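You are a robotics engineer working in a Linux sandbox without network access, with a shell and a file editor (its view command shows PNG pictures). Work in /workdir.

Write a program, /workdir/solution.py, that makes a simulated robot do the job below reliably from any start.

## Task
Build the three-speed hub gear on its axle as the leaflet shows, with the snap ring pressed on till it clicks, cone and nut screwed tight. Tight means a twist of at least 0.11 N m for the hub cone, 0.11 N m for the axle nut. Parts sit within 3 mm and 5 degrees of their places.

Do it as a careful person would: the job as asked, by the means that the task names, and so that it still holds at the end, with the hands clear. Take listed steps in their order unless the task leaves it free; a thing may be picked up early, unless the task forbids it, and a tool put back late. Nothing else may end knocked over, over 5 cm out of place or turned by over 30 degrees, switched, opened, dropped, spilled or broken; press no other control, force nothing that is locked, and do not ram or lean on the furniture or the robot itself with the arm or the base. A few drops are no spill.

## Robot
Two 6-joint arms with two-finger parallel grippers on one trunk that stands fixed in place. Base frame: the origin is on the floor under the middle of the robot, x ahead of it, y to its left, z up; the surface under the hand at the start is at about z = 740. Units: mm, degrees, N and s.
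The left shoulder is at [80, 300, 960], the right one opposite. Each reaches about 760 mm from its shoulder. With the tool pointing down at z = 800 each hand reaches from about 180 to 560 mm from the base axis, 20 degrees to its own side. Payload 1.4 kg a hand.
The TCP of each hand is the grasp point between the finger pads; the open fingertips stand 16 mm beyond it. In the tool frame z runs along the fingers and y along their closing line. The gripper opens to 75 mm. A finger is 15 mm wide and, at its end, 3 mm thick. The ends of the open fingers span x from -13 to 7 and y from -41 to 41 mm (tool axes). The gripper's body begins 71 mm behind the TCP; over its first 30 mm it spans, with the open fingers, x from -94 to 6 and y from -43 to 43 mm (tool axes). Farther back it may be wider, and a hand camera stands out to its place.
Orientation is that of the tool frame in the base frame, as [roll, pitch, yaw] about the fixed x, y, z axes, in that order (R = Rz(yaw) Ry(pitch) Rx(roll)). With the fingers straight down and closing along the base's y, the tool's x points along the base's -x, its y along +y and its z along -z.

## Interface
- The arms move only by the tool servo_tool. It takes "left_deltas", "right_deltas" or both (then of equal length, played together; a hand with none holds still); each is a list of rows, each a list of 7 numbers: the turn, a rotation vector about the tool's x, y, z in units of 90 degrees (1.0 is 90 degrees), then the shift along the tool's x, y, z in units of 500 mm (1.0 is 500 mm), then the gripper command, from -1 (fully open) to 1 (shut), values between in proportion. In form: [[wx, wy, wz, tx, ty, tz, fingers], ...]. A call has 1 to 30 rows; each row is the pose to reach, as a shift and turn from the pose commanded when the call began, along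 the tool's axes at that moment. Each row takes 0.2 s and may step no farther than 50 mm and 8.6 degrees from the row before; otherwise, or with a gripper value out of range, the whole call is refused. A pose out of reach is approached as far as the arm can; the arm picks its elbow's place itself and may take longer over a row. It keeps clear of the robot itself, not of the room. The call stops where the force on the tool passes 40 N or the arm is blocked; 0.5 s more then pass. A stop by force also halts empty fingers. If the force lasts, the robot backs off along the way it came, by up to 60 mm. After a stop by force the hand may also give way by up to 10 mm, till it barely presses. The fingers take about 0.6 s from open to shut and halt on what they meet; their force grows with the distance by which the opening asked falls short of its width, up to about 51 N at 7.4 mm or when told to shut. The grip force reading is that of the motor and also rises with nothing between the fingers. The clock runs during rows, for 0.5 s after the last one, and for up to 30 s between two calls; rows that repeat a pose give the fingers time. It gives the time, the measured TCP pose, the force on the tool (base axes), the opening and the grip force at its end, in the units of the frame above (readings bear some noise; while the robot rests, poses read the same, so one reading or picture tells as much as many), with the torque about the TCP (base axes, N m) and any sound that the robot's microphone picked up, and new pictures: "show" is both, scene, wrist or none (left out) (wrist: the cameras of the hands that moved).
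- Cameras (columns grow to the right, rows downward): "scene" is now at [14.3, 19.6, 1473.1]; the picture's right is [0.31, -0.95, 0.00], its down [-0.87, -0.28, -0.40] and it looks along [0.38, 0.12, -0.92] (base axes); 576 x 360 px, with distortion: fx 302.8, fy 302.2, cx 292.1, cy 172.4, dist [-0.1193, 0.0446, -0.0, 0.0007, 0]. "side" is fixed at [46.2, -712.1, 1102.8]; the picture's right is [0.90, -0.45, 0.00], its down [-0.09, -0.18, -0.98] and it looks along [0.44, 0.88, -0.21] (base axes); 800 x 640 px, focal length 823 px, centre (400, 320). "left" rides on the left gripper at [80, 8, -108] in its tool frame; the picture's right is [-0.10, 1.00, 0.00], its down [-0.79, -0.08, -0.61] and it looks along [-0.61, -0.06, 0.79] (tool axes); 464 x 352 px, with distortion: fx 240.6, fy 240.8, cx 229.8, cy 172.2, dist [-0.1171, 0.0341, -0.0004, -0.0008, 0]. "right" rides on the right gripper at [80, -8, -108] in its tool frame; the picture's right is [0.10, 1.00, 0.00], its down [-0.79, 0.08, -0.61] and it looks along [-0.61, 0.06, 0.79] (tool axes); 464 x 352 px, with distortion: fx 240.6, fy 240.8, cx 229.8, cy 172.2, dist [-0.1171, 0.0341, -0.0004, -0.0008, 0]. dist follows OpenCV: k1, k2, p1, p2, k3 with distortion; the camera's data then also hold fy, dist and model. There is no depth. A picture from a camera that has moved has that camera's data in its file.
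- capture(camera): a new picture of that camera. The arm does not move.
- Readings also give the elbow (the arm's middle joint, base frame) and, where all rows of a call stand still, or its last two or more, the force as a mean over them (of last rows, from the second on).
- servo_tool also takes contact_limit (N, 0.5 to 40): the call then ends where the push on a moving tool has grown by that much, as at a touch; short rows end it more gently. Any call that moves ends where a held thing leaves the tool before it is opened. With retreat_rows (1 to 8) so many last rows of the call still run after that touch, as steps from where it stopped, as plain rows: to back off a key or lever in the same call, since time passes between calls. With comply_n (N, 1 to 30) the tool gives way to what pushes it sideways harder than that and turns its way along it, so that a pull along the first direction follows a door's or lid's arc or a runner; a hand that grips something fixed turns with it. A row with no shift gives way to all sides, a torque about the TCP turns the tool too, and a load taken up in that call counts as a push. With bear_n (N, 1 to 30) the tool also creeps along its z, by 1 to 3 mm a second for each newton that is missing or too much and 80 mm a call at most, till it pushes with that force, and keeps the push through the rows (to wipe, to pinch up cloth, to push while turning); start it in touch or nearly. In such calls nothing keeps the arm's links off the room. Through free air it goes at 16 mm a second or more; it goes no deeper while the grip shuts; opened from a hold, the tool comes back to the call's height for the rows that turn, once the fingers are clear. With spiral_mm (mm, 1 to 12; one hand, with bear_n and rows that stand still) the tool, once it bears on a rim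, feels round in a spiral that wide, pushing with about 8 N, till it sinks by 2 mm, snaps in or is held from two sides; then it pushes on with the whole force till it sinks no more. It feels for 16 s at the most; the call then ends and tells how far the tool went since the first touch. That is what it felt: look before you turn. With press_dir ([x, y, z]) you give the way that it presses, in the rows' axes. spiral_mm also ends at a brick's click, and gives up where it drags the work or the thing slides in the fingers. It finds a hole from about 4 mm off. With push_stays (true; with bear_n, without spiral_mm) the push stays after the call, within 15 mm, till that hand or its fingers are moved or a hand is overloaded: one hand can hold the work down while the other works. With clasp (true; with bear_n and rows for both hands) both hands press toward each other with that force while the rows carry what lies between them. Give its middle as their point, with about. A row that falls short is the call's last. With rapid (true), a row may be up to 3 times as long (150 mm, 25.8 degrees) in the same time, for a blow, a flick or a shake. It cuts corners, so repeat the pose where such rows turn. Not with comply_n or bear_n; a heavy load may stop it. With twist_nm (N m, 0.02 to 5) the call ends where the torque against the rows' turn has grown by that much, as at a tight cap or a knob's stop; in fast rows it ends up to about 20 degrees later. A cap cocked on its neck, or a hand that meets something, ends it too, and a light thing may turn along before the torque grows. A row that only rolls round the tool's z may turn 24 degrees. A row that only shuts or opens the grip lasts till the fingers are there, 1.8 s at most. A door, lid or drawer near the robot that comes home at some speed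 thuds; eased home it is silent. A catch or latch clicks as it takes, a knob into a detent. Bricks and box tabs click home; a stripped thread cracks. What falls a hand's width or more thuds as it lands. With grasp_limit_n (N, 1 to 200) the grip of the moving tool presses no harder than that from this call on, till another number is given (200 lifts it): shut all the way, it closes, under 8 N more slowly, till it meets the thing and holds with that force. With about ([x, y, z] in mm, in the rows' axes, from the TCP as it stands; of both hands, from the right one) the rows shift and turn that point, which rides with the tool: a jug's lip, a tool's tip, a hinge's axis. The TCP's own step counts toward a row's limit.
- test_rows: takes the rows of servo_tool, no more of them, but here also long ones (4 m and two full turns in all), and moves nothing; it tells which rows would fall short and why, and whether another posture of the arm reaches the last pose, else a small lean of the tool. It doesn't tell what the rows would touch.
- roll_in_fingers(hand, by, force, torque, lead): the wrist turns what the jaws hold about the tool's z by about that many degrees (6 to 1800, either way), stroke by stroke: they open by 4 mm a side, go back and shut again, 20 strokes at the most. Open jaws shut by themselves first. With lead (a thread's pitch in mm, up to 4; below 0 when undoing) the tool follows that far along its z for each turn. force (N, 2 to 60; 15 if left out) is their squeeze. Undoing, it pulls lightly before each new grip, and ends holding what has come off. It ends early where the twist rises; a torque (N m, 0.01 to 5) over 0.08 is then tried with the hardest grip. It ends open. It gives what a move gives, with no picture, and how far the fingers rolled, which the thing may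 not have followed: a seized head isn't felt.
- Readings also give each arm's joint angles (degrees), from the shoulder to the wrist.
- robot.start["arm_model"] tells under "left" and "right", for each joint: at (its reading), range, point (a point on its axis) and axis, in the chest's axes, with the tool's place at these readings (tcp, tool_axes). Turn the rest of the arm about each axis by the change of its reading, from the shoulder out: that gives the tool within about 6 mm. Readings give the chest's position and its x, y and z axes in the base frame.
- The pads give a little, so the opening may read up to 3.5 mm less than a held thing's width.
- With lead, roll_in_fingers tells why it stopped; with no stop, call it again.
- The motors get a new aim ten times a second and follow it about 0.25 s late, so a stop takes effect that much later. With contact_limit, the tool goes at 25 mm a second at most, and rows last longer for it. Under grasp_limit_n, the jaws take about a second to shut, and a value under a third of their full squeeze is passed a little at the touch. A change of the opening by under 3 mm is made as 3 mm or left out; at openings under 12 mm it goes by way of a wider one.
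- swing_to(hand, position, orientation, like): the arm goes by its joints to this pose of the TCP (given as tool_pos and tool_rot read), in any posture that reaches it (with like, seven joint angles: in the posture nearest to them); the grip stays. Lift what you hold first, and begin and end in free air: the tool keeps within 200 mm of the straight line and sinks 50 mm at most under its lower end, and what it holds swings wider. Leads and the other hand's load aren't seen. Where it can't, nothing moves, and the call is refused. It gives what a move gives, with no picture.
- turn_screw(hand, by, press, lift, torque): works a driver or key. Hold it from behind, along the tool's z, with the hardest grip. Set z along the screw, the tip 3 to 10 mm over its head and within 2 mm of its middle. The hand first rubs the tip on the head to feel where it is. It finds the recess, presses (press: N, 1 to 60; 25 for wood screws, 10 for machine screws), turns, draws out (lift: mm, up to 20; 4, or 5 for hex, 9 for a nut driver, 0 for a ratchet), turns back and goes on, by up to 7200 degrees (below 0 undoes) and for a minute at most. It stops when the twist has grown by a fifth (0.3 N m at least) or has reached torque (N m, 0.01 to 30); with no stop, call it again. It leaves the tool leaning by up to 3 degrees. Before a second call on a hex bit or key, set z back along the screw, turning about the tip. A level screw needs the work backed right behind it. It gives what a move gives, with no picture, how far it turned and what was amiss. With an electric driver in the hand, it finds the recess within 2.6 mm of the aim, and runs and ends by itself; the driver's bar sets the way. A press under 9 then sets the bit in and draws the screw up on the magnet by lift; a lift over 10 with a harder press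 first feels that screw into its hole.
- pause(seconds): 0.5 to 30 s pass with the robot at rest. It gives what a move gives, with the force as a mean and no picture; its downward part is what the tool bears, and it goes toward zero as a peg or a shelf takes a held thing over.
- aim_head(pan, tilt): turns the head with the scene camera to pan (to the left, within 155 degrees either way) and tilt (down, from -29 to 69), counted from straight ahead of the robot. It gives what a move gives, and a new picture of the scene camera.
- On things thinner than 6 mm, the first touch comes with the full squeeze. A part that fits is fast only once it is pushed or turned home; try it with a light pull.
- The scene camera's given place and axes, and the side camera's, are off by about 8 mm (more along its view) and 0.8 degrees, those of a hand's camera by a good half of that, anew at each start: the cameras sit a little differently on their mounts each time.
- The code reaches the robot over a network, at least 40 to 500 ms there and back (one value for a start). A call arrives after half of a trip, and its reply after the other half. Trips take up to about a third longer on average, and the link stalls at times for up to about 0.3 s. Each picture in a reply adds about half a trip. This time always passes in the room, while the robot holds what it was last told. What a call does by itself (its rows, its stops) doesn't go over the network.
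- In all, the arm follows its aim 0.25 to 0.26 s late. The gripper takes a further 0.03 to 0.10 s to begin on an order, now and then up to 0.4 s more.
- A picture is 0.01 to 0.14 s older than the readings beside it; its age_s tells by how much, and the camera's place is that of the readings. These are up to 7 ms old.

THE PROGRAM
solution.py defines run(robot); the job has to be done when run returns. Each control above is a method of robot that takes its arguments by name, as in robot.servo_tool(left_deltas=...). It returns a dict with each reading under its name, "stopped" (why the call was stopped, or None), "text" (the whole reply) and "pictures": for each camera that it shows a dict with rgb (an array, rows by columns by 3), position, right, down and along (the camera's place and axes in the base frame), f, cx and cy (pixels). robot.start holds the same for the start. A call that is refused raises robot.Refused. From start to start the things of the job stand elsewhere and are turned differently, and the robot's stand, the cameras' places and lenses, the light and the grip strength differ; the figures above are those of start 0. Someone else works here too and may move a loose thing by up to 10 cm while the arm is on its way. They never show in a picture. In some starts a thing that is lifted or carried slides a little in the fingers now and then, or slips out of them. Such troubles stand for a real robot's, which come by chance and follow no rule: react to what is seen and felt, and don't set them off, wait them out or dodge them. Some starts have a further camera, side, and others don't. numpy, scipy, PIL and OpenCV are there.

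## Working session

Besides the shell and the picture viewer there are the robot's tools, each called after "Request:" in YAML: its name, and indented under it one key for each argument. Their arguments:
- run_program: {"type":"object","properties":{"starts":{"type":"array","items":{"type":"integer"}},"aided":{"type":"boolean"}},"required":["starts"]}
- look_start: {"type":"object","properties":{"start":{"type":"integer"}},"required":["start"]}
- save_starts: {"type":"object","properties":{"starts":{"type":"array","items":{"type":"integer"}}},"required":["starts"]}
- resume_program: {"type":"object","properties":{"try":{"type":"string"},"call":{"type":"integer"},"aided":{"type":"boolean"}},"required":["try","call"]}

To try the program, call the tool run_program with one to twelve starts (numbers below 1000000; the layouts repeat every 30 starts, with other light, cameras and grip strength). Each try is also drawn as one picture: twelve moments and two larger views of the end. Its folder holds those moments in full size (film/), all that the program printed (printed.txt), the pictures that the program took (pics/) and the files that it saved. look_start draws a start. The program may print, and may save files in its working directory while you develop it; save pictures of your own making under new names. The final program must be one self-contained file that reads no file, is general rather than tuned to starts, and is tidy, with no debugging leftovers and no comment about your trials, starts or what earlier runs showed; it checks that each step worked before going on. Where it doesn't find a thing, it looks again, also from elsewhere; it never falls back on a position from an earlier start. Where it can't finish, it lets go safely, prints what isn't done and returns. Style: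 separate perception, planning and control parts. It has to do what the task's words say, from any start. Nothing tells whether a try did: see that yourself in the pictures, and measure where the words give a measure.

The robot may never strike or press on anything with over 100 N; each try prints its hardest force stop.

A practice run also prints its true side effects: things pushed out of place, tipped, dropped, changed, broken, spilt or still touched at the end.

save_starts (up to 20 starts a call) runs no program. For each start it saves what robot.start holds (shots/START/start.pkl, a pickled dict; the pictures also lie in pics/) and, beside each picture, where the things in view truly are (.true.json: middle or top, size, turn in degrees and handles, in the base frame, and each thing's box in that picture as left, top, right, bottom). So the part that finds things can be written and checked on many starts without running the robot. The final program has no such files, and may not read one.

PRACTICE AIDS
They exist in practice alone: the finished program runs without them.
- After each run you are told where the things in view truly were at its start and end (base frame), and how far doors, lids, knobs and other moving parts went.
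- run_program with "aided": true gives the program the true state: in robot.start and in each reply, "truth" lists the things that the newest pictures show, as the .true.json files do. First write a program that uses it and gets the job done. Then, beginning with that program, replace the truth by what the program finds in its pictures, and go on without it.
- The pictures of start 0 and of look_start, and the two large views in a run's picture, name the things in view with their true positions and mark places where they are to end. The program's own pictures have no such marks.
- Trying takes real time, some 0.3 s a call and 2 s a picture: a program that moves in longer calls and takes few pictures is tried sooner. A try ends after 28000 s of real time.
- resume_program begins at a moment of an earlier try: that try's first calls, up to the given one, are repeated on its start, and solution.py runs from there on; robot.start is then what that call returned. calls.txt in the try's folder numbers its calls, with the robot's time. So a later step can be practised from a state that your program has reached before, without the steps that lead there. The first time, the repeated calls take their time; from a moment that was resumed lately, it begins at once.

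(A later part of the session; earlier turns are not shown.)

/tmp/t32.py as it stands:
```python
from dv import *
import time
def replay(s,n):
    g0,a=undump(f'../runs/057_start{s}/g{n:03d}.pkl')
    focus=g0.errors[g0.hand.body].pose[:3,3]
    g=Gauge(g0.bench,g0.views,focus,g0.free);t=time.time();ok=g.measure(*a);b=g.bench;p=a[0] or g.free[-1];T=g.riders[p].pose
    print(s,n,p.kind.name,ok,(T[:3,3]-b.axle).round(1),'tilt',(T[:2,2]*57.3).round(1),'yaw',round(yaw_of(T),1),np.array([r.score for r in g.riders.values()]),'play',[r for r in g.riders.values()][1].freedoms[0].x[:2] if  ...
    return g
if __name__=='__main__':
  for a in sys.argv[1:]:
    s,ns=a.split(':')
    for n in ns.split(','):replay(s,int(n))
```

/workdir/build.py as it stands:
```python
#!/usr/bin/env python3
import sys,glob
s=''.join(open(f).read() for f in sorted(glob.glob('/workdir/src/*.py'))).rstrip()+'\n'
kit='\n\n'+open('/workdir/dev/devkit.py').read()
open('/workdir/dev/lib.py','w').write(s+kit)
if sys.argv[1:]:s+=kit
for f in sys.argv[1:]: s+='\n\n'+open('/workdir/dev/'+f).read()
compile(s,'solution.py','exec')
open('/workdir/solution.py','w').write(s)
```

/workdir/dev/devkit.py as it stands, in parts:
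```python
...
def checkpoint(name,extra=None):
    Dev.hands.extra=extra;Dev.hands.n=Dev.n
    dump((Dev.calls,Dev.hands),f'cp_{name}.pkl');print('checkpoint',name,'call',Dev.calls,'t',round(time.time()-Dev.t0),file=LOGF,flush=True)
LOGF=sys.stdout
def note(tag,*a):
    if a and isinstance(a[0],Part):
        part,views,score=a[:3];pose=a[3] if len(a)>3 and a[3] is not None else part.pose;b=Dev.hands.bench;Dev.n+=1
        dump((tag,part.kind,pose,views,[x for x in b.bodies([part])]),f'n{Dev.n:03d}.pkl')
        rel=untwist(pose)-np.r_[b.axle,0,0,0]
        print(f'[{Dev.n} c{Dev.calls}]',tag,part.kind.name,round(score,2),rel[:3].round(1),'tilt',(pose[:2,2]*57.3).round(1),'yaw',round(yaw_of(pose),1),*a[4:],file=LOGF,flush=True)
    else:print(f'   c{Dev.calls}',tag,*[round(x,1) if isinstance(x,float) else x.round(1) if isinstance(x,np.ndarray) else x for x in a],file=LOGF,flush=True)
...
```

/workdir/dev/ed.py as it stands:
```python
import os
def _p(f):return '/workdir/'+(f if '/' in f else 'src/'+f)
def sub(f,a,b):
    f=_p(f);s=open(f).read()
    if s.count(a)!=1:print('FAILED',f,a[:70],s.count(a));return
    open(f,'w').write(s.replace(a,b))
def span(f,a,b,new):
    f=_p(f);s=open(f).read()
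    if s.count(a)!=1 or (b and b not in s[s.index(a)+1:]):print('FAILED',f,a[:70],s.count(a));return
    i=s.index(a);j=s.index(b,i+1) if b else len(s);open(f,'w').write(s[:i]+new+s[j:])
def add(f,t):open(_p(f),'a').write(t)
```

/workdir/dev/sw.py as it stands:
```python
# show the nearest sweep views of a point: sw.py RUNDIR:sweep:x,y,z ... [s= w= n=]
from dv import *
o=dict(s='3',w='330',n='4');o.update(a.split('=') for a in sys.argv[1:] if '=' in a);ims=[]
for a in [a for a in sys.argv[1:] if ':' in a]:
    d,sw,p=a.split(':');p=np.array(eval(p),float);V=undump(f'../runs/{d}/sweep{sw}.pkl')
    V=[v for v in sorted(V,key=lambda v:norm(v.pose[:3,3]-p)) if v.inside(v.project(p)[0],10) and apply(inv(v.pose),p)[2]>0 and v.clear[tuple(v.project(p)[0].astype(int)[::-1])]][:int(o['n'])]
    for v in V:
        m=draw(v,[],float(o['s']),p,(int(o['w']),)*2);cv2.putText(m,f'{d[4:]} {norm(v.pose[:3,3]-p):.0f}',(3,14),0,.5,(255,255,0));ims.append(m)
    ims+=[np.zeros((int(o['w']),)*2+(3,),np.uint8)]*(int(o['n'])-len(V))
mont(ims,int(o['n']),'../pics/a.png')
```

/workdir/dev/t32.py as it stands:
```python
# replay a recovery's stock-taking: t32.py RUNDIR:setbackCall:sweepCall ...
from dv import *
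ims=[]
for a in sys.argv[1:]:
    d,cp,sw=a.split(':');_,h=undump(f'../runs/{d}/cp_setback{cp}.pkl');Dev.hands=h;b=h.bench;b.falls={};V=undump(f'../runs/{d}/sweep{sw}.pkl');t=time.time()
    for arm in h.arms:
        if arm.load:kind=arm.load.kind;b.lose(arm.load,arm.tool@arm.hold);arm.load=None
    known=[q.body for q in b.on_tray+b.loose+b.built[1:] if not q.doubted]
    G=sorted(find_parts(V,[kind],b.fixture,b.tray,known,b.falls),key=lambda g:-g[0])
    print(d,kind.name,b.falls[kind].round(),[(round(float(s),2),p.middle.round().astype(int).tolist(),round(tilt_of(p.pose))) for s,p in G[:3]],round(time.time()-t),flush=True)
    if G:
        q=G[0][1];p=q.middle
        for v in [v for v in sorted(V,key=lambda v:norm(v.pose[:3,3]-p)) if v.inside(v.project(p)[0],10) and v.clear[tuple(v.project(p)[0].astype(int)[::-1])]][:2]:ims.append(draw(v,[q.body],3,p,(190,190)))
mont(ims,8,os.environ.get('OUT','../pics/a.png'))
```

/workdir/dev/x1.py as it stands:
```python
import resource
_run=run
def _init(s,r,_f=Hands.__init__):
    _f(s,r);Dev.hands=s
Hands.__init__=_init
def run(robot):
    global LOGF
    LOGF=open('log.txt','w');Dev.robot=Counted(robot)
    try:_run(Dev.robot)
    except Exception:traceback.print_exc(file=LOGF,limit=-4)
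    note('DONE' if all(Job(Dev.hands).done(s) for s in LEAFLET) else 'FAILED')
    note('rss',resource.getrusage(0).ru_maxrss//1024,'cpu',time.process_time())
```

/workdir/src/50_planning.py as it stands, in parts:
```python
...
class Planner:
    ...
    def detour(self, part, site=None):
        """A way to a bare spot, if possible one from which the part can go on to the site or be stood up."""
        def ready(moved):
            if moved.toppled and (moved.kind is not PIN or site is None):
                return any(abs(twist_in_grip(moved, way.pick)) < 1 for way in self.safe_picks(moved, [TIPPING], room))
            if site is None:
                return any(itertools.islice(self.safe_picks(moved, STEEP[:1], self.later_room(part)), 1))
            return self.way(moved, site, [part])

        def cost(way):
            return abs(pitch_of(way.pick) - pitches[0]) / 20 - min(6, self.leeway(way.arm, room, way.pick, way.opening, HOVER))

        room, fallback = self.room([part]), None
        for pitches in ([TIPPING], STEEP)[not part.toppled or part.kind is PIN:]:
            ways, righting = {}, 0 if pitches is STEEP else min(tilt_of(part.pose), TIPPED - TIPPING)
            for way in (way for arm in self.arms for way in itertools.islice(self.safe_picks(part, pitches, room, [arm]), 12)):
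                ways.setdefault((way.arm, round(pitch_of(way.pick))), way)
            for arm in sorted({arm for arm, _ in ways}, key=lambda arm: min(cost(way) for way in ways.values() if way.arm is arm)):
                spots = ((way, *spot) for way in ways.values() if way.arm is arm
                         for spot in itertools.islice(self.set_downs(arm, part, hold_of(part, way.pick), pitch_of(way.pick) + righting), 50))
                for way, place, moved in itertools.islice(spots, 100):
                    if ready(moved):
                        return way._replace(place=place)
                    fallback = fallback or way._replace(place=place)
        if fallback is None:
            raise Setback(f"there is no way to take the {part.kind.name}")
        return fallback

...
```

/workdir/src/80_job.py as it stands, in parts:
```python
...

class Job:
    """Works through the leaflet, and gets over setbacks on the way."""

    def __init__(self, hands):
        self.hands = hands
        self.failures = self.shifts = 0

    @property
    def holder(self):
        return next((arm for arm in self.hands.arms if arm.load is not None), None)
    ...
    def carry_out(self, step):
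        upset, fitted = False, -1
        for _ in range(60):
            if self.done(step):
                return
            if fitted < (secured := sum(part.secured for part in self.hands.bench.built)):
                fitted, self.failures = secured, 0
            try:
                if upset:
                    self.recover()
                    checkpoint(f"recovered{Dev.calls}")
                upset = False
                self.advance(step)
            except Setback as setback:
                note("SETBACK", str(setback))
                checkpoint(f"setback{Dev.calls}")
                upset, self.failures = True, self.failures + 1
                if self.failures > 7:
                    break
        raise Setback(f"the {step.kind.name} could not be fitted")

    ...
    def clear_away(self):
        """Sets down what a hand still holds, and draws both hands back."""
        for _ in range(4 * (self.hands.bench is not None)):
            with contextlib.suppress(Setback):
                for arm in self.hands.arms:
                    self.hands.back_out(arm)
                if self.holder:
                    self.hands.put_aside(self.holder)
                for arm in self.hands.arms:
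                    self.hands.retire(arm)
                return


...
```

```bash
cd /workdir/runs; grep -B7 -A9 "missed the sprocket" 067_start178/log.txt | grep -v "checkpoint\|TEXT" | cut -c1-130; grep -h "gripped" 06[67]_start*/log.txt | awk '$4==58{print $3}' | sort -n | tr '\n' ' '; echo; grep -B8 -A6 "do not get round" 067_start53/log.txt | cut -c1-130;  grep -B4 -A3 "missed the pawl" 067_start*/log.txt | cut -c1-150 | head -30
```

```text
[72 c881] locate sprocket 0.81 [  49.9 -194.6   19.9] tilt [0.  0.2] yaw 14.0 0.0
   c881 closing in [-0.6 -2.4 44.3]
[73 c885] locate sprocket 0.82 [  49.5 -194.7   20. ] tilt [0.  0.1] yaw 14.0 0.0
   c885 closing in [ 1.6 -0.  15.6]
[74 c888] locate sprocket 0.83 [  49.7 -194.7   20.3] tilt [-0.   0.1] yaw 13.9 0.0
   c888 closing in [ 1.  -0.6 -0.6]
   c889 gripped 53.1 58 58
   c889 SETBACK the fingers missed the sprocket
   c891 way sprocket right 20.0 -11.1 31.6
[75 c901] locate sprocket 0.85 [  47.2 -193.5   19.8] tilt [-0.1  0.1] yaw 12.0 0.0
   c901 closing in [ 2.9  0.5 45.9]
[76 c905] locate sprocket 0.85 [  47.1 -193.9   19.8] tilt [-0.2  0.1] yaw 11.9 0.0
   c905 closing in [ 0.9  0.2 15.8]
[77 c908] locate sprocket 0.86 [  47.  -193.2   20.1] tilt [-0.1  0.1] yaw 12.1 0.0
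   c908 closing in [ 0.4 -1.  -0.3]
53.1 55.0 56.0 56.3 56.3 56.3 56.3 56.3 56.3 56.3 56.3 56.4 56.4 56.4 56.4 56.4 56.4 56.5 56.7 56.7 56.8 56.8 56.8 56.8 57.1 57.1 57.1 57.2 57.4 57.5 57.5 57.5 57.5 
[88 c1147] locate hub cone 0.87 [150.2 170.3   0.3] tilt [-0.1 -0.1] yaw 0.1 0.15
   c1147 closing in [-0.4 -0.   1.5]
[89 c1150] locate hub cone 0.86 [150.1 170.2  -0.2] tilt [-0.1 -0.1] yaw 0.2 0.15
   c1150 closing in [0.7 0.1 1.8]
[90 c1153] locate hub cone 0.77 [149.8 170.1  -0.8] tilt [ 0.  -0.1] yaw 0.3 0.15
   c1153 closing in [-0.3  0.2 -2. ]
[91 c1156] locate hub cone 0.78 [149.5 170.1   0.9] tilt [-0.2  0. ] yaw 0.2 0.15
   c1156 closing in [ 0.4  0.1 -4.2]
   c1157 SETBACK the fingers do not get round the hub cone
checkpoint setback1157 call 1157 t 1126
checkpoint recovered1158 call 1158 t 1127
   c1158 way hub cone left 38.0 -22.8 -1.7
[92 c1168] locate hub cone 0.81 [149.2 169.6   3. ] tilt [-0.1 -0.1] yaw 0.3 0.15
   c1168 closing in [ 1.   0.5 42. ]
[93 c1173] locate hub cone 0.64 [150.3 170.5   2.4] tilt [-0.3 -0.1] yaw 0.3 0.15
```

```bash
cd /workdir/dev; cat > e.py <<'E'
from ed import *
f='80_job.py'
sub(f,'''class Job:
''','''TROUBLES = Setback, ArithmeticError, LookupError, ValueError


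class Job:
''')
sub(f,'''        for _ in range(60):
''','''        for _ in range(90):
''')
sub(f,'''            except Setback as setback:
                note("SETBACK", str(setback))
                checkpoint(''','''            except TROUBLES as setback:
                note("SETBACK", setback)
                checkpoint(''')
sub(f,"self.failures > 7:","self.failures > 11:")
sub(f,'''            except Setback as setback:
                note("SETBACK", str(setback))
''','''            except TROUBLES as setback:
                note("SETBACK", setback)
''')
sub(f,"            with contextlib.suppress(Setback):","            with contextlib.suppress(*TROUBLES):")
sub('50_planning.py','''        if fallback is None:
            raise Setback''','''        if fallback is None:
            part.doubted = True
            raise Setback''')
sub('dev/devkit.py','''def note(tag,*a):
''','''def note(tag,*a):
    if a and isinstance(a[0],Exception) and not isinstance(a[0],Setback):traceback.print_exception(a[0],file=LOGF,limit=-3)
''')
E
./py e.py; cd ..; ./build.py x1.py; cd dev; (./py t24.py 066_start12 066_start24 > o1.txt 2>&1 & ./py t24.py 064_start146 061_start118 >o2.txt 2>&1; wait); cat t24.py | head -20; tail -n 12 o1.txt o2.txt | cut -c1-220; df -h /workdir | tail -1
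```

```text
# stock-taking on saved surveys: t24.py RUNDIR...
from dv import *
import lib
for d in sys.argv[1:]:
    n=int(d.split('start')[1]);f=f'/tmp/s{n}.pkl'
    if not os.path.exists(f):
        views,close,cal=undump(f'../runs/{d}/survey.pkl');refine(cal,close);dump((views,close,cal),f)
    views,close,cal=undump(f);b=Bench(cal);V=[v.update() for v in views+close];t=time.time()
    G=find_parts(V,b.missing,b.fixture,b.tray,[p.body for p in b.on_tray]);lib.note=lambda *a:0
    C=[p for s,p in choose_parts([g for g in G if g[0]>0.07],b.missing)];S={id(p):s for s,p in G}
    T=[t for t in truth(n%30) if t['name'] in {k.name for k in b.missing}]
    off=np.median([min((p.middle-t['centre'] for p in C if p.kind.name==t['name']),key=norm,default=np.zeros(3)) for t in T],0)
    bad=[t['name'] for t in T if not any(p.kind.name==t['name'] and norm(p.middle-off-t['centre'])<22 and p.lying==(t['tilt']>45) for p in C)]
    rest=[(s,p) for s,p in G if all(norm((p.middle-q.middle)[:2])>0.7*(p.kind.radius+q.kind.radius) for q in C)]
    print(n,len(C),'BAD' if bad else '',bad,'low',[f'{p.kind.name.split()[-1]}:{S[id(p)]:.2f}' for p in C[-3:]],'false',[f'{p.kind.name.split()[-1]}:{s:.2f}' for s,p in sorted(rest,key=lambda g:-g[0])[:2]],round(time.time()-t),flush=True)
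==> o1.txt <==
Traceback (most recent call last):
  File "/workdir/dev/t24.py", line 9, in <module>
    G=find_parts(V,b.missing,b.fixture,b.tray,[p.body for p in b.on_tray]);lib.note=lambda *a:0
TypeError: find_parts() missing 1 required positional argument: 'falls'

==> o2.txt <==
Traceback (most recent call last):
  File "/workdir/dev/t24.py", line 9, in <module>
    G=find_parts(V,b.missing,b.fixture,b.tray,[p.body for p in b.on_tray]);lib.note=lambda *a:0
TypeError: find_parts() missing 1 required positional argument: 'falls'
/dev/vda        252G   48G   34G  59% /
```

```bash
cd /workdir/dev; sed -i 's/\[p.body for p in b.on_tray\]);lib/[p.body for p in b.on_tray],{});lib/; s/p.lying==/p.toppled==/' t24.py; (./py t24.py 066_start12 066_start24 > o1.txt 2>&1 & ./py t24.py 064_start146 061_start118 >o2.txt 2>&1; wait); cat o1.txt o2.txt | cut -c1-220; du -sh ../runs; du -shc ../runs/067* | tail -1
```

```text
12 13  [] low ['clutch:0.44', 'ring:0.42', 'pawl:0.22'] false ['cone:0.18', 'ring:0.11'] 25
24 13  [] low ['clutch:0.35', 'pawl:0.32', 'pawl:0.29'] false ['cone:0.15', 'driver:0.12'] 41
146 13  [] low ['cone:0.30', 'pawl:0.22', 'pawl:0.14'] false ['cone:0.15', 'pawl:0.10'] 29
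118 13  [] low ['spring:0.35', 'pawl:0.14', 'pawl:0.09'] false ['cone:0.13', 'driver:0.12'] 41
45G	../runs
7.6G	total
```

```bash
cd /workdir/runs; du -sh 067_start12/pics 067_start12/film; rm -rf 0[0-6]?_start*/pics; for d in 0[0-5]?_start*; do find $d -name "n[0-9]*.pkl" -o -name "g[0-9]*.pkl" -o -name "cp_over*" | xargs -r rm -f; done; du -sh .; df -h /workdir | tail -1; cd ..
./build.py x1.py; wc -l solution.py
```

```text
192M	067_start12/pics
3.0M	067_start12/film
29G	.
/dev/vda        252G   32G   51G  39% /
3119 solution.py
```

Request:
run_program:
  starts: [190,200,202,195,206,207,208,188,180,205]

```text
start 190: the program ran to its end; ended at 2560 s after 1587 calls; force stops 0; side effects: none; picture: runs/068_start190/film.png
truly, at the start (base frame, mm): planet cage middle [433.0, 324.0, 749.0], turned -6.0 degrees; pinion pin middle [410.0, -40.0, 764.0], turned -92.0 degrees; planet pinion middle [382.0, 418.0, 745.0], turned -31.0 degrees; pinion pin middle [409.0, -80.0, 764.0], turned -92.0 degrees; planet pinion middle [344.0, 382.0, 745.0], turned -174.0 degrees; pinion pin middle [408.0, -120.0, 764.0], turned -92.0 degrees; planet pinion middle [591.0, 445.0, 745.0], turned -35.0 degrees; cage plate middle [467.0, -57.0, 762.0], turned -52.0 degrees; sliding clutch middle [578.0, 222.0, 749.0], turned -129.0 degrees; gear ring middle [528.0, 338.0, 760.0], turned 28.0 degrees; clutch spring middle [521.0, 74.0, 749.0], turned -138.0 degrees; pawl middle [603.0, -46.0, 747.0], turned -23.0 degrees; pawl middle [307.0, -194.0, 747.0], turned 15.0 degrees; ball ring middle [335.0, -30.0, 750.0], turned -91.0 degrees; sprocket driver middle [510.0, 182.0, 754.0], turned -148.0 degrees; sprocket middle [484.0, -142.0, 762.0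], turned -82.0 degrees
truly, at the end (base frame, mm): planet cage middle [458.0, 80.0, 791.0], turned 76.0 degrees; pinion pin middle [462.0, 65.0, 804.0], turned 65.0 degrees; planet pinion middle [469.0, 92.0, 805.0], turned 164.0 degrees; pinion pin middle [443.0, 84.0, 804.0], turned -53.0 degrees; planet pinion middle [443.0, 84.0, 805.0], turned 152.0 degrees; pinion pin middle [469.0, 92.0, 804.0], turned 98.0 degrees; planet pinion middle [462.0, 65.0, 805.0], turned 59.0 degrees; cage plate middle [458.0, 80.0, 812.0], turned -44.0 degrees; sliding clutch middle [458.0, 80.0, 824.0], turned -141.0 degrees; gear ring middle [458.0, 80.0, 808.0], turned 1.0 degrees; clutch spring middle [458.0, 80.0, 843.0], turned 157.0 degrees; pawl middle [458.0, 98.0, 829.0], turned 1.0 degrees; pawl middle [458.0, 63.0, 829.0], turned 1.0 degrees; ball ring middle [459.0, 81.0, 832.0], turned -76.0 degrees; sprocket driver middle [458.0, 81.0, 846.0], turned -168.0 degrees; sprocket middle [458.0, 81.0, 849.0], turned -46.0 degrees
The hub gear is built.

start 200: the program ran to its end; ended at 7723 s after 4049 calls; force stops 0; side effects: none; picture: runs/068_start200/film.png
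truly, at the start (base frame, mm): planet cage middle [297.0, 371.0, 749.0], turned 173.0 degrees; pinion pin middle [384.0, 4.0, 764.0], turned -100.0 degrees; planet pinion middle [543.0, 427.0, 745.0], turned 68.0 degrees; pinion pin middle [377.0, -36.0, 764.0], turned -100.0 degrees; planet pinion middle [635.0, 456.0, 745.0], turned -2.0 degrees; pinion pin middle [370.0, -75.0, 764.0], turned -100.0 degrees; planet pinion middle [372.0, 372.0, 745.0], turned -164.0 degrees; cage plate middle [438.0, -21.0, 762.0], turned -60.0 degrees; sliding clutch middle [407.0, 449.0, 749.0], turned -148.0 degrees; gear ring middle [524.0, 184.0, 760.0], turned -70.0 degrees; clutch spring middle [369.0, 115.0, 749.0], turned 122.0 degrees; pawl middle [536.0, 54.0, 747.0], turned 102.0 degrees; pawl middle [465.0, 235.0, 747.0], turned 176.0 degrees; ball ring middle [426.0, 302.0, 750.0], turned -156.0 degrees; sprocket driver middle [708.0, 476.0, 754.0], turned 95.0 degrees; sprocket middle [443.0, -107.0, 762.0], turned -90.0 degrees
truly, at the end (base frame, mm): planet cage middle [458.0, 130.0, 791.0], turned 75.0 degrees; pinion pin middle [442.0, 134.0, 804.0], turned -71.0 degrees; planet pinion middle [462.0, 115.0, 805.0], turned 156.0 degrees; pinion pin middle [469.0, 141.0, 804.0], turned 178.0 degrees; planet pinion middle [443.0, 134.0, 805.0], turned -44.0 degrees; pinion pin middle [462.0, 115.0, 804.0], turned 60.0 degrees; planet pinion middle [469.0, 141.0, 805.0], turned 49.0 degrees; cage plate middle [458.0, 130.0, 812.0], turned -45.0 degrees; sliding clutch middle [458.0, 130.0, 824.0], turned 165.0 degrees; gear ring middle [457.0, 130.0, 808.0], turned -112.0 degrees; clutch spring middle [458.0, 130.0, 843.0], turned 132.0 degrees; pawl middle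 [441.0, 136.0, 829.0], turned 69.0 degrees; pawl middle [507.0, 245.0, 747.0], turned 173.0 degrees; ball ring middle [426.0, 302.0, 750.0], turned -156.0 degrees; sprocket driver middle [708.0, 476.0, 754.0], turned 95.0 degrees; sprocket middle [443.0, -107.0, 762.0], turned -90.0 degrees
Stopped: the pawl could not be fitted.
Not fitted: pawl, ball ring, sprocket driver, sprocket, snap ring, ball race, hub cone, axle nut.

start 202: the program ran to its end; ended at 2854 s after 1675 calls; force stops 0; side effects: none; picture: runs/068_start202/film.png
truly, at the start (base frame, mm): planet cage middle [367.0, 202.0, 749.0], turned -143.0 degrees; pinion pin middle [340.0, -67.0, 764.0], turned -83.0 degrees; planet pinion middle [385.0, 293.0, 745.0], turned -172.0 degrees; pinion pin middle [345.0, -107.0, 764.0], turned -83.0 degrees; planet pinion middle [286.0, 314.0, 745.0], turned -116.0 degrees; pinion pin middle [351.0, -147.0, 764.0], turned -83.0 degrees; planet pinion middle [333.0, 283.0, 745.0], turned 171.0 degrees; cage plate middle [399.0, -75.0, 762.0], turned -43.0 degrees; sliding clutch middle [464.0, 270.0, 749.0], turned -107.0 degrees; gear ring middle [562.0, -63.0, 760.0], turned -72.0 degrees; clutch spring middle [251.0, -101.0, 749.0], turned 146.0 degrees; pawl middle [313.0, 89.0, 747.0], turned -122.0 degrees; pawl middle [239.0, -34.0, 747.0], turned 154.0 degrees; ball ring middle [338.0, 437.0, 750.0], turned 164.0 degrees; sprocket driver middle [538.0, 341.0, 754.0], turned 149.0 degrees; sprocket middle [429.0, -156.0, 762.0], turned -73.0 degrees
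truly, at the end (base frame, mm): planet cage middle [408.0, 80.0, 791.0], turned -64.0 degrees; pinion pin middle [408.0, 65.0, 804.0], turned 49.0 degrees; planet pinion middle [394.0, 88.0, 805.0], turned 155.0 degrees; planet pinion middle [421.0, 88.0, 805.0], turned 23.0 degrees; planet pinion middle [408.0, 65.0, 805.0], turned 173.0 degrees; cage plate middle [408.0, 80.0, 812.0], turned -57.0 degrees; sliding clutch middle [408.0, 80.0, 824.0], turned -157.0 degrees; gear ring middle [407.0, 81.0, 808.0], turned 162.0 degrees; clutch spring middle [408.0, 80.0, 843.0], turned -176.0 degrees; pawl middle [413.0, 97.0, 829.0], turned 161.0 degrees; pawl middle [402.0, 64.0, 829.0], turned 162.0 degrees; ball ring middle [407.0, 80.0, 832.0], turned 75.0 degrees; sprocket driver middle [408.0, 80.0, 846.0], turned 119.0 degrees; sprocket middle [407.0, 79.0, 849.0], turned -2.0 degrees; hub ball race middle [408.0, 80.0, 859.0], turned -43.0 degrees; snap ring middle [408.0, 80.0, 854.0], turned -44.0 degrees
The hub gear is built.

start 195: the program ran to its end; ended at 7959 s after 4021 calls; force stops 0; side effects: none; picture: runs/068_start195/film.png
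truly, at the start (base frame, mm): planet cage middle [608.0, -2.0, 749.0], turned 56.0 degrees; pinion pin middle [365.0, -24.0, 764.0], turned -79.0 degrees; planet pinion middle [376.0, 264.0, 745.0], turned 0.0 degrees; pinion pin middle [372.0, -64.0, 764.0], turned -79.0 degrees; planet pinion middle [594.0, 71.0, 745.0], turned 150.0 degrees; pinion pin middle [380.0, -103.0, 764.0], turned -79.0 degrees; planet pinion middle [346.0, 378.0, 745.0], turned 94.0 degrees; cage plate middle [424.0, -29.0, 762.0], turned -39.0 degrees; sliding clutch middle [427.0, 155.0, 749.0], turned -146.0 degrees; gear ring middle [336.0, 166.0, 760.0], turned -27.0 degrees; clutch spring middle [413.0, 96.0, 749.0], turned -9.0 degrees; pawl middle [634.0, -103.0, 747.0], turned 119.0 degrees; pawl middle [677.0, -172.0, 747.0], turned 41.0 degrees; ball ring middle [538.0, 379.0, 750.0], turned -76.0 degrees; sprocket driver middle [533.0, 193.0, 754.0], turned -55.0 degrees; sprocket middle [459.0, -108.0, 762.0], turned -69.0 degrees
truly, at the end (base frame, mm): planet cage middle [508.0, 80.0, 791.0], turned 53.0 degrees; pinion pin middle [496.0, 89.0, 804.0], turned -67.0 degrees; planet pinion middle [506.0, 64.0, 805.0], turned 100.0 degrees; pinion pin middle [506.0, 64.0, 804.0], turned 47.0 degrees; planet pinion middle [523.0, 86.0, 805.0], turned 61.0 degrees; pinion pin middle [523.0, 86.0, 804.0], turned 169.0 degrees; planet pinion middle [496.0, 89.0, 805.0], turned 46.0 degrees; cage plate middle [509.0, 80.0, 812.0], turned -66.0 degrees; sliding clutch middle [508.0, 79.0, 824.0], turned -146.0 degrees; gear ring middle [508.0, 79.0, 808.0], turned -32.0 degrees; clutch spring middle [508.0, 80.0, 843.0], turned -1.0 degrees; pawl middle [393.0, 80.0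, 747.0], turned 148.0 degrees; pawl middle [447.0, 194.0, 747.0], turned -14.0 degrees; ball ring middle [538.0, 379.0, 750.0], turned -76.0 degrees; sprocket driver middle [533.0, 193.0, 754.0], turned -55.0 degrees; sprocket middle [459.0, -108.0, 762.0], turned -69.0 degrees
Stopped: the pawl could not be fitted.
Not fitted: pawl, ball ring, sprocket driver, sprocket, snap ring, ball race, hub cone, axle nut.

start 206: the program ran to its end; ended at 3889 s after 2120 calls; force stops 0; side effects: none; picture: runs/068_start206/film.png
truly, at the start (base frame, mm): planet cage middle [299.0, -166.0, 749.0], turned -143.0 degrees; pinion pin middle [493.0, -200.0, 764.0], turned -105.0 degrees; planet pinion middle [325.0, 40.0, 745.0], turned -127.0 degrees; pinion pin middle [483.0, -239.0, 764.0], turned -105.0 degrees; planet pinion middle [580.0, 58.0, 745.0], turned 49.0 degrees; pinion pin middle [472.0, -277.0, 764.0], turned -105.0 degrees; planet pinion middle [477.0, 236.0, 745.0], turned -98.0 degrees; cage plate middle [545.0, -230.0, 762.0], turned -65.0 degrees; sliding clutch middle [330.0, 99.0, 749.0], turned -148.0 degrees; gear ring middle [564.0, -20.0, 760.0], turned -90.0 degrees; clutch spring middle [537.0, -498.0, 749.0], turned -68.0 degrees; pawl middle [490.0, -482.0, 747.0], turned 67.0 degrees; pawl middle [498.0, -144.0, 742.0], turned -94.0 degrees; ball ring middle [558.0, 175.0, 750.0], turned -103.0 degrees; sprocket driver middle [380.0, -44.0, 754.0], turned -59.0 degrees; sprocket middle [541.0, -316.0, 762.0], turned -95.0 degrees
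truly, at the end (base frame, mm): planet cage middle [458.0, -120.0, 791.0], turned -100.0 degrees; pinion pin middle [448.0, -132.0, 804.0], turned -65.0 degrees; planet pinion middle [473.0, -122.0, 805.0], turned -17.0 degrees; pinion pin middle [452.0, -105.0, 804.0], turned 174.0 degrees; planet pinion middle [452.0, -105.0, 805.0], turned 3.0 degrees; pinion pin middle [474.0, -122.0, 804.0], turned 66.0 degrees; planet pinion middle [448.0, -132.0, 805.0], turned -43.0 degrees; cage plate middle [458.0, -120.0, 812.0], turned -93.0 degrees; sliding clutch middle [458.0, -120.0, 824.0], turned 178.0 degrees; gear ring middle [457.0, -120.0, 808.0], turned 153.0 degrees; clutch spring middle [458.0, -120.0, 843.0], turned -25.0 degrees; pawl middle [465.0, -104.0, 829.0], turned 153.0 degrees; pawl middle [450.0, -136.0, 829.0], turned -27.0 degrees; ball ring middle [457.0, -120.0, 832.0], turned -139.0 degrees; sprocket driver middle [457.0, -120.0, 846.0], turned -68.0 degrees; sprocket middle [457.0, -120.0, 849.0], turned -69.0 degrees
The hub gear is built.

start 207: the program ran to its end; ended at 1990 s after 1434 calls; force stops 0; side effects: pedal tread1 tipped; pedal tread1 was pushed out of place; picture: runs/068_start207/film.png
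truly, at the start (base frame, mm): planet cage middle [292.0, 432.0, 749.0], turned -11.0 degrees; pinion pin middle [319.0, 5.0, 764.0], turned -99.0 degrees; planet pinion middle [251.0, 295.0, 745.0], turned -128.0 degrees; pinion pin middle [313.0, -34.0, 764.0], turned -99.0 degrees; planet pinion middle [204.0, 142.0, 745.0], turned 57.0 degrees; pinion pin middle [307.0, -74.0, 764.0], turned -99.0 degrees; planet pinion middle [276.0, 185.0, 745.0], turned -122.0 degrees; cage plate middle [374.0, -19.0, 762.0], turned -59.0 degrees; sliding clutch middle [540.0, 109.0, 749.0], turned 98.0 degrees; gear ring middle [551.0, 262.0, 760.0], turned -106.0 degrees; clutch spring middle [431.0, 188.0, 749.0], turned -179.0 degrees; pawl middle [603.0, 4.0, 747.0], turned -99.0 degrees; pawl middle [522.0, 9.0, 747.0], turned 49.0 degrees; ball ring middle [347.0, 94.0, 750.0], turned 42.0 degrees; sprocket driver middle [485.0, 363.0, 754.0], turned 119.0 degrees; sprocket middle [380.0, -105.0, 762.0], turned -89.0 degrees
truly, at the end (base frame, mm): planet cage middle [408.0, 80.0, 791.0], turned -115.0 degrees; pinion pin middle [407.0, 96.0, 804.0], turned -131.0 degrees; planet pinion middle [423.0, 73.0, 805.0], turned -71.0 degrees; pinion pin middle [423.0, 73.0, 804.0], turned 133.0 degrees; planet pinion middle [204.0, 142.0, 745.0], turned 57.0 degrees; pinion pin middle [396.0, 71.0, 804.0], turned 12.0 degrees; planet pinion middle [396.0, 71.0, 805.0], turned -172.0 degrees; cage plate middle [374.0, -19.0, 762.0], turned -59.0 degrees; sliding clutch middle [540.0, 109.0, 749.0], turned 98.0 degrees; gear ring middle [551.0, 262.0, 760.0], turned -106.0 degrees; clutch spring middle [431.0, 188.0, 749.0], turned -179.0 degrees; pawl middle [603.0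, 4.0, 747.0], turned -99.0 degrees; pawl middle [522.0, 9.0, 747.0], turned 49.0 degrees; ball ring middle [347.0, 94.0, 750.0], turned 42.0 degrees; sprocket driver middle [485.0, 363.0, 754.0], turned 119.0 degrees; sprocket middle [380.0, -105.0, 762.0], turned -89.0 degrees
Stopped: the planet pinion could not be fitted.
Not fitted: planet pinion, cage plate, sliding clutch, gear ring, clutch spring, pawl, ball ring, sprocket driver, sprocket, snap ring, ball race, hub cone, axle nut.

start 208: the program ran to its end; ended at 2642 s after 1658 calls; force stops 0; side effects: none; picture: runs/068_start208/film.png
truly, at the start (base frame, mm): planet cage middle [285.0, 137.0, 749.0], turned -175.0 degrees; pinion pin middle [375.0, -71.0, 764.0], turned -85.0 degrees; planet pinion middle [340.0, 2.0, 745.0], turned -174.0 degrees; pinion pin middle [379.0, -111.0, 764.0], turned -85.0 degrees; planet pinion middle [327.0, -151.0, 745.0], turned -9.0 degrees; pinion pin middle [382.0, -151.0, 764.0], turned -85.0 degrees; planet pinion middle [257.0, 77.0, 745.0], turned 99.0 degrees; cage plate middle [433.0, -81.0, 762.0], turned -45.0 degrees; sliding clutch middle [495.0, 149.0, 749.0], turned -54.0 degrees; gear ring middle [463.0, 326.0, 760.0], turned -141.0 degrees; clutch spring middle [413.0, 1.0, 758.0], turned 116.0 degrees; pawl middle [374.0, -323.0, 747.0], turned -89.0 degrees; pawl middle [214.0, -344.0, 747.0], turned -77.0 degrees; ball ring middle [315.0, 243.0, 750.0], turned 118.0 degrees; sprocket driver middle [487.0, 43.0, 754.0], turned -60.0 degrees; sprocket middle [461.0, -163.0, 762.0], turned -75.0 degrees
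truly, at the end (base frame, mm): planet cage middle [408.0, 30.0, 791.0], turned 157.0 degrees; pinion pin middle [399.0, 42.0, 804.0], turned -96.0 degrees; planet pinion middle [403.0, 16.0, 805.0], turned -53.0 degrees; pinion pin middle [402.0, 15.0, 804.0], turned -31.0 degrees; planet pinion middle [399.0, 42.0, 805.0], turned -1.0 degrees; pinion pin middle [424.0, 32.0, 804.0], turned 80.0 degrees; planet pinion middle [424.0, 32.0, 805.0], turned -151.0 degrees; cage plate middle [408.0, 30.0, 812.0], turned -83.0 degrees; sliding clutch middle [408.0, 30.0, 824.0], turned -63.0 degrees; gear ring middle [408.0, 30.0, 808.0], turned -179.0 degrees; clutch spring middle [408.0, 30.0, 843.0], turned 53.0 degrees; pawl middle [408.0, 47.0, 829.0], turned 1.0 degrees; pawl middle [408.0, 13.0, 829.0], turned -178.0 degrees; ball ring middle [408.0, 30.0, 832.0], turned 104.0 degrees; sprocket driver middle [408.0, 30.0, 846.0], turned -57.0 degrees; sprocket middle [408.0, 30.0, 849.0], turned -57.0 degrees
The hub gear is built.

start 188: the program ran to its end; ended at 7440 s after 3996 calls; force stops 0; side effects: none; picture: runs/068_start188/film.png
truly, at the start (base frame, mm): planet cage middle [535.0, -372.0, 749.0], turned -19.0 degrees; pinion pin middle [350.0, -369.0, 764.0], turned -126.0 degrees; planet pinion middle [732.0, -333.0, 745.0], turned -147.0 degrees; pinion pin middle [326.0, -401.0, 764.0], turned -126.0 degrees; planet pinion middle [592.0, -65.0, 745.0], turned 75.0 degrees; pinion pin middle [303.0, -434.0, 764.0], turned -126.0 degrees; planet pinion middle [515.0, -284.0, 745.0], turned 19.0 degrees; cage plate middle [387.0, -415.0, 762.0], turned -86.0 degrees; sliding clutch middle [453.0, -54.0, 749.0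], turned -139.0 degrees; gear ring middle [265.0, -308.0, 760.0], turned 153.0 degrees; clutch spring middle [365.0, -262.0, 749.0], turned -97.0 degrees; pawl middle [139.0, -460.0, 747.0], turned 128.0 degrees; ball ring middle [540.0, -129.0, 750.0], turned 180.0 degrees; sprocket driver middle [661.0, -116.0, 754.0], turned -35.0 degrees; sprocket middle [353.0, -495.0, 762.0], turned -116.0 degrees; hub ball race middle [280.0, -540.0, 762.0], turned -126.0 degrees
truly, at the end (base frame, mm): planet cage middle [452.0, -338.0, 791.0], turned -46.0 degrees; pinion pin middle [436.0, -333.0, 804.0], turned -128.0 degrees; planet pinion middle [436.0, -334.0, 805.0], turned -171.0 degrees; pinion pin middle [455.0, -354.0, 804.0], turned 29.0 degrees; planet pinion middle [455.0, -353.0, 805.0], turned 156.0 degrees; pinion pin middle [463.0, -327.0, 804.0], turned 73.0 degrees; planet pinion middle [462.0, -328.0, 805.0], turned -84.0 degrees; cage plate middle [451.0, -338.0, 812.0], turned -48.0 degrees; sliding clutch middle [452.0, -338.0, 824.0], turned -164.0 degrees; gear ring middle [451.0, -338.0, 808.0], turned -140.0 degrees; clutch spring middle [451.0, -338.0, 843.0], turned -114.0 degrees; pawl middle [440.0, -325.0, 829.0], turned -140.0 degrees; pawl middle [470.0, -202.0, 747.0], turned -167.0 degrees; ball ring middle [540.0, -129.0, 750.0], turned 180.0 degrees; sprocket driver middle [661.0, -116.0, 754.0], turned -35.0 degrees; sprocket middle [354.0, -495.0, 762.0], turned -116.0 degrees
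Stopped: the pawl could not be fitted.
Not fitted: pawl, ball ring, sprocket driver, sprocket, snap ring, ball race, hub cone, axle nut.

start 180: the program ran to its end; ended at 3525 s after 1878 calls; force stops 0; side effects: none; picture: runs/068_start180/film.png
truly, at the start (base frame, mm): planet cage middle [369.0, 134.0, 749.0], turned -79.0 degrees; pinion pin middle [384.0, -37.0, 764.0], turned -88.0 degrees; planet pinion middle [455.0, 141.0, 745.0], turned 22.0 degrees; pinion pin middle [385.0, -77.0, 764.0], turned -88.0 degrees; planet pinion middle [498.0, 298.0, 745.0], turned 144.0 degrees; pinion pin middle [387.0, -117.0, 764.0], turned -88.0 degrees; planet pinion middle [307.0, 232.0, 745.0], turned 96.0 degrees; cage plate middle [441.0, -50.0, 762.0], turned -48.0 degrees; sliding clutch middle [444.0, 341.0, 749.0], turned 67.0 degrees; gear ring middle [308.0, 426.0, 760.0], turned -89.0 degrees; clutch spring middle [626.0, -198.0, 749.0], turned -124.0 degrees; pawl middle [488.0, 14.0, 742.0], turned 155.0 degrees; ball ring middle [590.0, 136.0, 750.0], turned -142.0 degrees; sprocket driver middle [613.0, 18.0, 754.0], turned 65.0 degrees; sprocket middle [464.0, -134.0, 762.0], turned -78.0 degrees; hub ball race middle [435.0, -215.0, 762.0], turned -88.0 degrees
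truly, at the end (base frame, mm): planet cage middle [458.0, 80.0, 791.0], turned 147.0 degrees; pinion pin middle [450.0, 94.0, 804.0], turned 169.0 degrees; planet pinion middle [450.0, 66.0, 805.0], turned 177.0 degrees; pinion pin middle [474.0, 80.0, 804.0], turned 50.0 degrees; planet pinion middle [450.0, 94.0, 805.0], turned 87.0 degrees; pinion pin middle [450.0, 66.0, 804.0], turned 43.0 degrees; planet pinion middle [473.0, 80.0, 805.0], turned -158.0 degrees; cage plate middle [458.0, 80.0, 812.0], turned -86.0 degrees; sliding clutch middle [458.0, 80.0, 824.0], turned 30.0 degrees; gear ring middle [457.0, 80.0, 808.0], turned 63.0 degrees; clutch spring middle [458.0, 80.0, 843.0], turned -104.0 degrees; pawl middle [442.0, 87.0, 829.0], turned -117.0 degrees; ball ring middle [458.0, 79.0, 832.0], turned -159.0 degrees; sprocket driver middle [457.0, 80.0, 846.0], turned 69.0 degrees; sprocket middle [457.0, 80.0, 849.0], turned -50.0 degrees; hub ball race middle [458.0, 80.0, 859.0], turned -68.0 degrees
The hub gear is built.

start 205: the program ran to its end; ended at 7252 s after 3947 calls; force stops 0; side effects: none; picture: runs/068_start205/film.png
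truly, at the start (base frame, mm): planet cage middle [545.0, 80.0, 749.0], turned 6.0 degrees; pinion pin middle [382.0, -75.0, 764.0], turned -87.0 degrees; planet pinion middle [524.0, 440.0, 745.0], turned -131.0 degrees; pinion pin middle [384.0, -115.0, 764.0], turned -87.0 degrees; planet pinion middle [351.0, 200.0, 745.0], turned 101.0 degrees; pinion pin middle [386.0, -155.0, 764.0], turned -87.0 degrees; planet pinion middle [387.0, 105.0, 745.0], turned 44.0 degrees; cage plate middle [440.0, -88.0, 762.0], turned -47.0 degrees; sliding clutch middle [292.0, 342.0, 749.0], turned 85.0 degrees; gear ring middle [383.0, 290.0, 760.0], turned 135.0 degrees; clutch spring middle [445.0, 306.0, 749.0], turned 0.0 degrees; pawl middle [522.0, -110.0, 757.0], turned -165.0 degrees; pawl middle [583.0, -80.0, 747.0], turned -100.0 degrees; ball ring middle [500.0, 345.0, 750.0], turned 90.0 degrees; sprocket driver middle [618.0, 283.0, 754.0], turned 88.0 degrees; sprocket middle [463.0, -171.0, 762.0], turned -77.0 degrees
truly, at the end (base frame, mm): planet cage middle [458.0, 80.0, 791.0], turned 41.0 degrees; pinion pin middle [448.0, 92.0, 804.0], turned -91.0 degrees; planet pinion middle [448.0, 92.0, 805.0], turned 171.0 degrees; pinion pin middle [453.0, 65.0, 804.0], turned 20.0 degrees; planet pinion middle [473.0, 83.0, 805.0], turned -125.0 degrees; pinion pin middle [474.0, 83.0, 804.0], turned 79.0 degrees; planet pinion middle [453.0, 65.0, 805.0], turned 150.0 degrees; cage plate middle [458.0, 80.0, 812.0], turned -75.0 degrees; sliding clutch middle [458.0, 80.0, 824.0], turned -9.0 degrees; gear ring middle [457.0, 80.0, 808.0], turned 58.0 degrees; clutch spring middle [458.0, 81.0, 843.0], turned -32.0 degrees; pawl middle [367.0, 21.0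, 747.0], turned 138.0 degrees; pawl middle [443.0, 89.0, 829.0], turned -124.0 degrees; ball ring middle [500.0, 345.0, 750.0], turned 90.0 degrees; sprocket driver middle [618.0, 283.0, 754.0], turned 88.0 degrees; sprocket middle [464.0, -171.0, 762.0], turned -77.0 degrees
Stopped: the pawl could not be fitted.
Not fitted: pawl, ball ring, sprocket driver, sprocket, snap ring, ball race, hub cone, axle nut.
```

```bash
cd /workdir/runs; for s in 200 195 188 205; do echo == $s; grep " way \| detour \|SETBACK" 068_start$s/log.txt | awk '/pawl/{p=1} p' | head -9 | cut -c1-130; done
```

```text
== 200
   c835 way pawl right 47.0 61.6 -4.9
   c856 way pawl right 44.0 50.8 -3.2
   c912 SETBACK the parts at the axle do not look as they should
   c958 detour pawl left 20.0 8.9 [505.5 248.3 764.7] 0.0 27
   c994 detour pawl left 20.0 -0.1 [505.5 248.3 764.7] 0.0 27
   c1030 detour pawl left 20.0 0.1 [505.5 248.3 764.7] 0.0 27
   c1063 detour pawl left 20.0 0.2 [505.5 248.3 764.7] 0.0 27
   c1106 detour pawl left 20.0 0.0 [505.5 248.3 764.7] 0.0 27
   c1140 detour pawl left 20.0 0.5 [505.5 248.3 764.7] 0.0 27
== 195
   c827 detour pawl right 30.0 7.4 [392.8  76.4 764.3] 0.0 27
   c866 detour pawl right 38.0 34.5 [447.6 186.4 763.5] 0.0 27
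   c902 detour pawl left 20.0 -7.9 [393.9  81.4 764.7] 0.0 27
   c942 detour pawl left 20.0 67.3 [449.6 192.7 764.7] 0.0 27
   c975 detour pawl left 20.0 -0.0 [393.9  81.4 764.7] 0.0 27
   c1009 detour pawl left 20.0 -0.1 [449.6 192.7 764.7] 0.0 27
   c1044 detour pawl left 20.0 0.2 [393.9  81.4 764.7] 0.0 27
   c1080 detour pawl left 20.0 -0.2 [449.6 192.7 764.7] 0.0 27
   c1113 detour pawl left 20.0 0.3 [393.9  81.4 764.7] 0.0 27
== 188
   c828 detour pawl right -30.0 -11.4 [ 427.3 -218.3  764.3] 58.7 21
   c865 way pawl right 38.0 60.9 -5.1
   c917 detour pawl right -30.0 40.0 [ 478.9 -195.4  764.3] 89.4 27
   c957 detour pawl right 20.0 -90.7 [ 477.6 -200.6  764.7] 0.0 27
   c992 detour pawl right 20.0 0.1 [ 477.6 -200.6  764.7] 0.0 27
   c1029 detour pawl right 20.0 -0.2 [ 477.6 -200.6  764.7] 0.0 27
   c1064 detour pawl right 20.0 0.2 [ 477.6 -200.6  764.7] 0.0 27
   c1099 detour pawl right 20.0 0.1 [ 477.6 -200.6  764.7] 0.0 27
   c1134 detour pawl right 20.0 0.0 [ 477.6 -200.6  764.7] 0.0 27
== 205
   c800 way pawl right 44.0 67.6 -2.3
   c821 way pawl right 41.0 58.1 -5.7
   c879 detour pawl right 20.0 -0.4 [366.3  22.2 764.7] 0.0 27
   c915 detour pawl left 20.0 88.2 [366.1  25.7 764.7] 0.0 27
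   c953 detour pawl left 20.0 -0.0 [366.1  25.7 764.7] 0.0 27
   c989 detour pawl left 20.0 0.4 [366.1  25.7 764.7] 0.0 27
   c1025 detour pawl left 20.0 -0.2 [366.1  25.7 764.7] 0.0 27
   c1061 detour pawl left 20.0 -0.0 [366.1  25.7 764.7] 0.0 27
   c1101 detour pawl left 20.0 0.0 [366.1  25.7 764.7] 0.0 27
```

```bash
cd /workdir/runs; for s in 190 202 206 208 180; do echo "== $s $(grep -c detour 068_start$s/log.txt) detours: $(grep detour 068_start$s/log.txt | awk '{printf $3"_"$4" "}')"; grep "SETBACK" 068_start$s/log.txt | cut -c1-120; done; echo == 207; grep " way \| detour \|SETBACK\|stock" 068_start207/log.txt | tail -n 42 | cut -c1-120
```

```text
== 190 3 detours: clutch_spring pawl_left pawl_left 
== 202 2 detours: pawl_left hub_cone 
   c641 SETBACK the sliding clutch is not where it was
== 206 9 detours: hub_cone pawl_right pawl_right pawl_right pawl_right pawl_right pawl_right pawl_right pawl_right 
   c200 SETBACK the right arm stopped: stopped in row 4 (right hand): the held thing left the tool; the commanded pose i
   c642 SETBACK the planet pinion is not where it was
   c1210 SETBACK the right arm stopped: stopped in row 12 (right hand): the held thing left the tool; the commanded pose
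   c1346 SETBACK the right arm stopped: stopped in row 4 (right hand): the held thing left the tool; the commanded pose 
== 208 3 detours: clutch_spring pawl_right pawl_right 
   c892 SETBACK the fingers do not get round the pawl
   c1055 SETBACK the sprocket driver is not where it was
== 180 3 detours: pawl_right pawl_right pawl_left 
   c890 SETBACK the pawl is not where it was
   c1054 SETBACK the right arm stopped: stopped in row 4 (right hand): the held thing left the tool; the commanded pose 
== 207
   c122 stock gear ring 0.5 [545.7 246.6 760. ] 0.0 0.0
   c122 stock ball ring 0.5 [335.   84.6 750. ] 0.0 0.0
   c122 stock planet pinion 0.5 [245.2 288.9 745. ] 0.0 0.0
   c122 stock axle nut 0.4 [469.3  76.6 744.3] 0.0 0.0
   c122 stock planet pinion 0.4 [267.3 177.1 745. ] 0.0 0.0
   c122 stock sliding clutch 0.4 [529.5  93.6 749.5] 0.0 0.0
   c122 stock planet pinion 0.3 [193.3 137.9 745. ] 0.0 0.0
   c122 stock pawl 0.3 [507.6  -7.4 747. ] 0.0 45.0
   c122 stock pawl 0.2 [589.4 -15.4 747. ] 0.0 90.0
   c122 way planet cage left 47.0 -66.1 -1.4
   c183 way pinion pin left 44.0 -21.2 -2.5
   c239 way pinion pin left 44.0 -16.9 -2.5
   c301 way pinion pin left 44.0 -13.1 -2.5
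   c371 way planet pinion right 36.0 23.7 0.4
   c424 way planet pinion right 36.0 29.8 0.4
   c492 SETBACK there is no way to take the planet pinion
   c576 stock planet pinion 0.2 [193.8 138.  745. ] 0.0 0.0
   c576 SETBACK there is no way to take the planet pinion
   c656 stock planet pinion 0.1 [194.5 138.  745. ] 0.0 0.0
   c656 SETBACK there is no way to take the planet pinion
   c736 stock planet pinion 0.1 [193.8 138.  745. ] 0.0 0.0
   c736 SETBACK there is no way to take the planet pinion
   c816 stock planet pinion 0.1 [ 282.4 -368.6  745. ] 0.0 0.0
   c816 detour planet pinion right 30.0 66.3 [ 475.2 -228.8  758.8] 0.0 30.8
   c827 SETBACK the planet pinion is not where it was
   c910 stock planet pinion 0.1 [399.9 532.5 745. ] 0.0 0.0
   c910 SETBACK there is no way to take the planet pinion
   c990 stock planet pinion 0.1 [ 389.5 -403.9  748. ] 90.0 90.0
   c990 detour planet pinion right 20.0 17.7 [338.7 161.8 760.7] 0.0 32.0
   c1000 SETBACK the planet pinion is not where it was
   c1083 stock planet pinion 0.1 [ 411.3 -338.8  745. ] 0.0 0.0
   c1083 detour planet pinion right 20.0 78.7 [ 477.5 -228.4  759.2] 0.0 30.8
   c1093 SETBACK the planet pinion is not where it was
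   c1176 stock planet pinion 0.1 [ 411.3 -338.8  745. ] 0.0 0.0
   c1176 detour planet pinion right 20.0 102.7 [ 477.5 -228.4  759.2] 0.0 30.8
   c1191 SETBACK the planet pinion is not where it was
   c1274 stock planet pinion 0.0 [193.1 137.8 745. ] 0.0 0.0
   c1274 SETBACK there is no way to take the planet pinion
   c1354 stock planet pinion 0.1 [ 395.5 -389.8  745. ] 0.0 0.0
   c1354 SETBACK there is no way to take the planet pinion
   c1434 stock planet pinion 0.1 [ 395.5 -389.8  745. ] 0.0 0.0
   c1434 SETBACK there is no way to take the planet pinion
```

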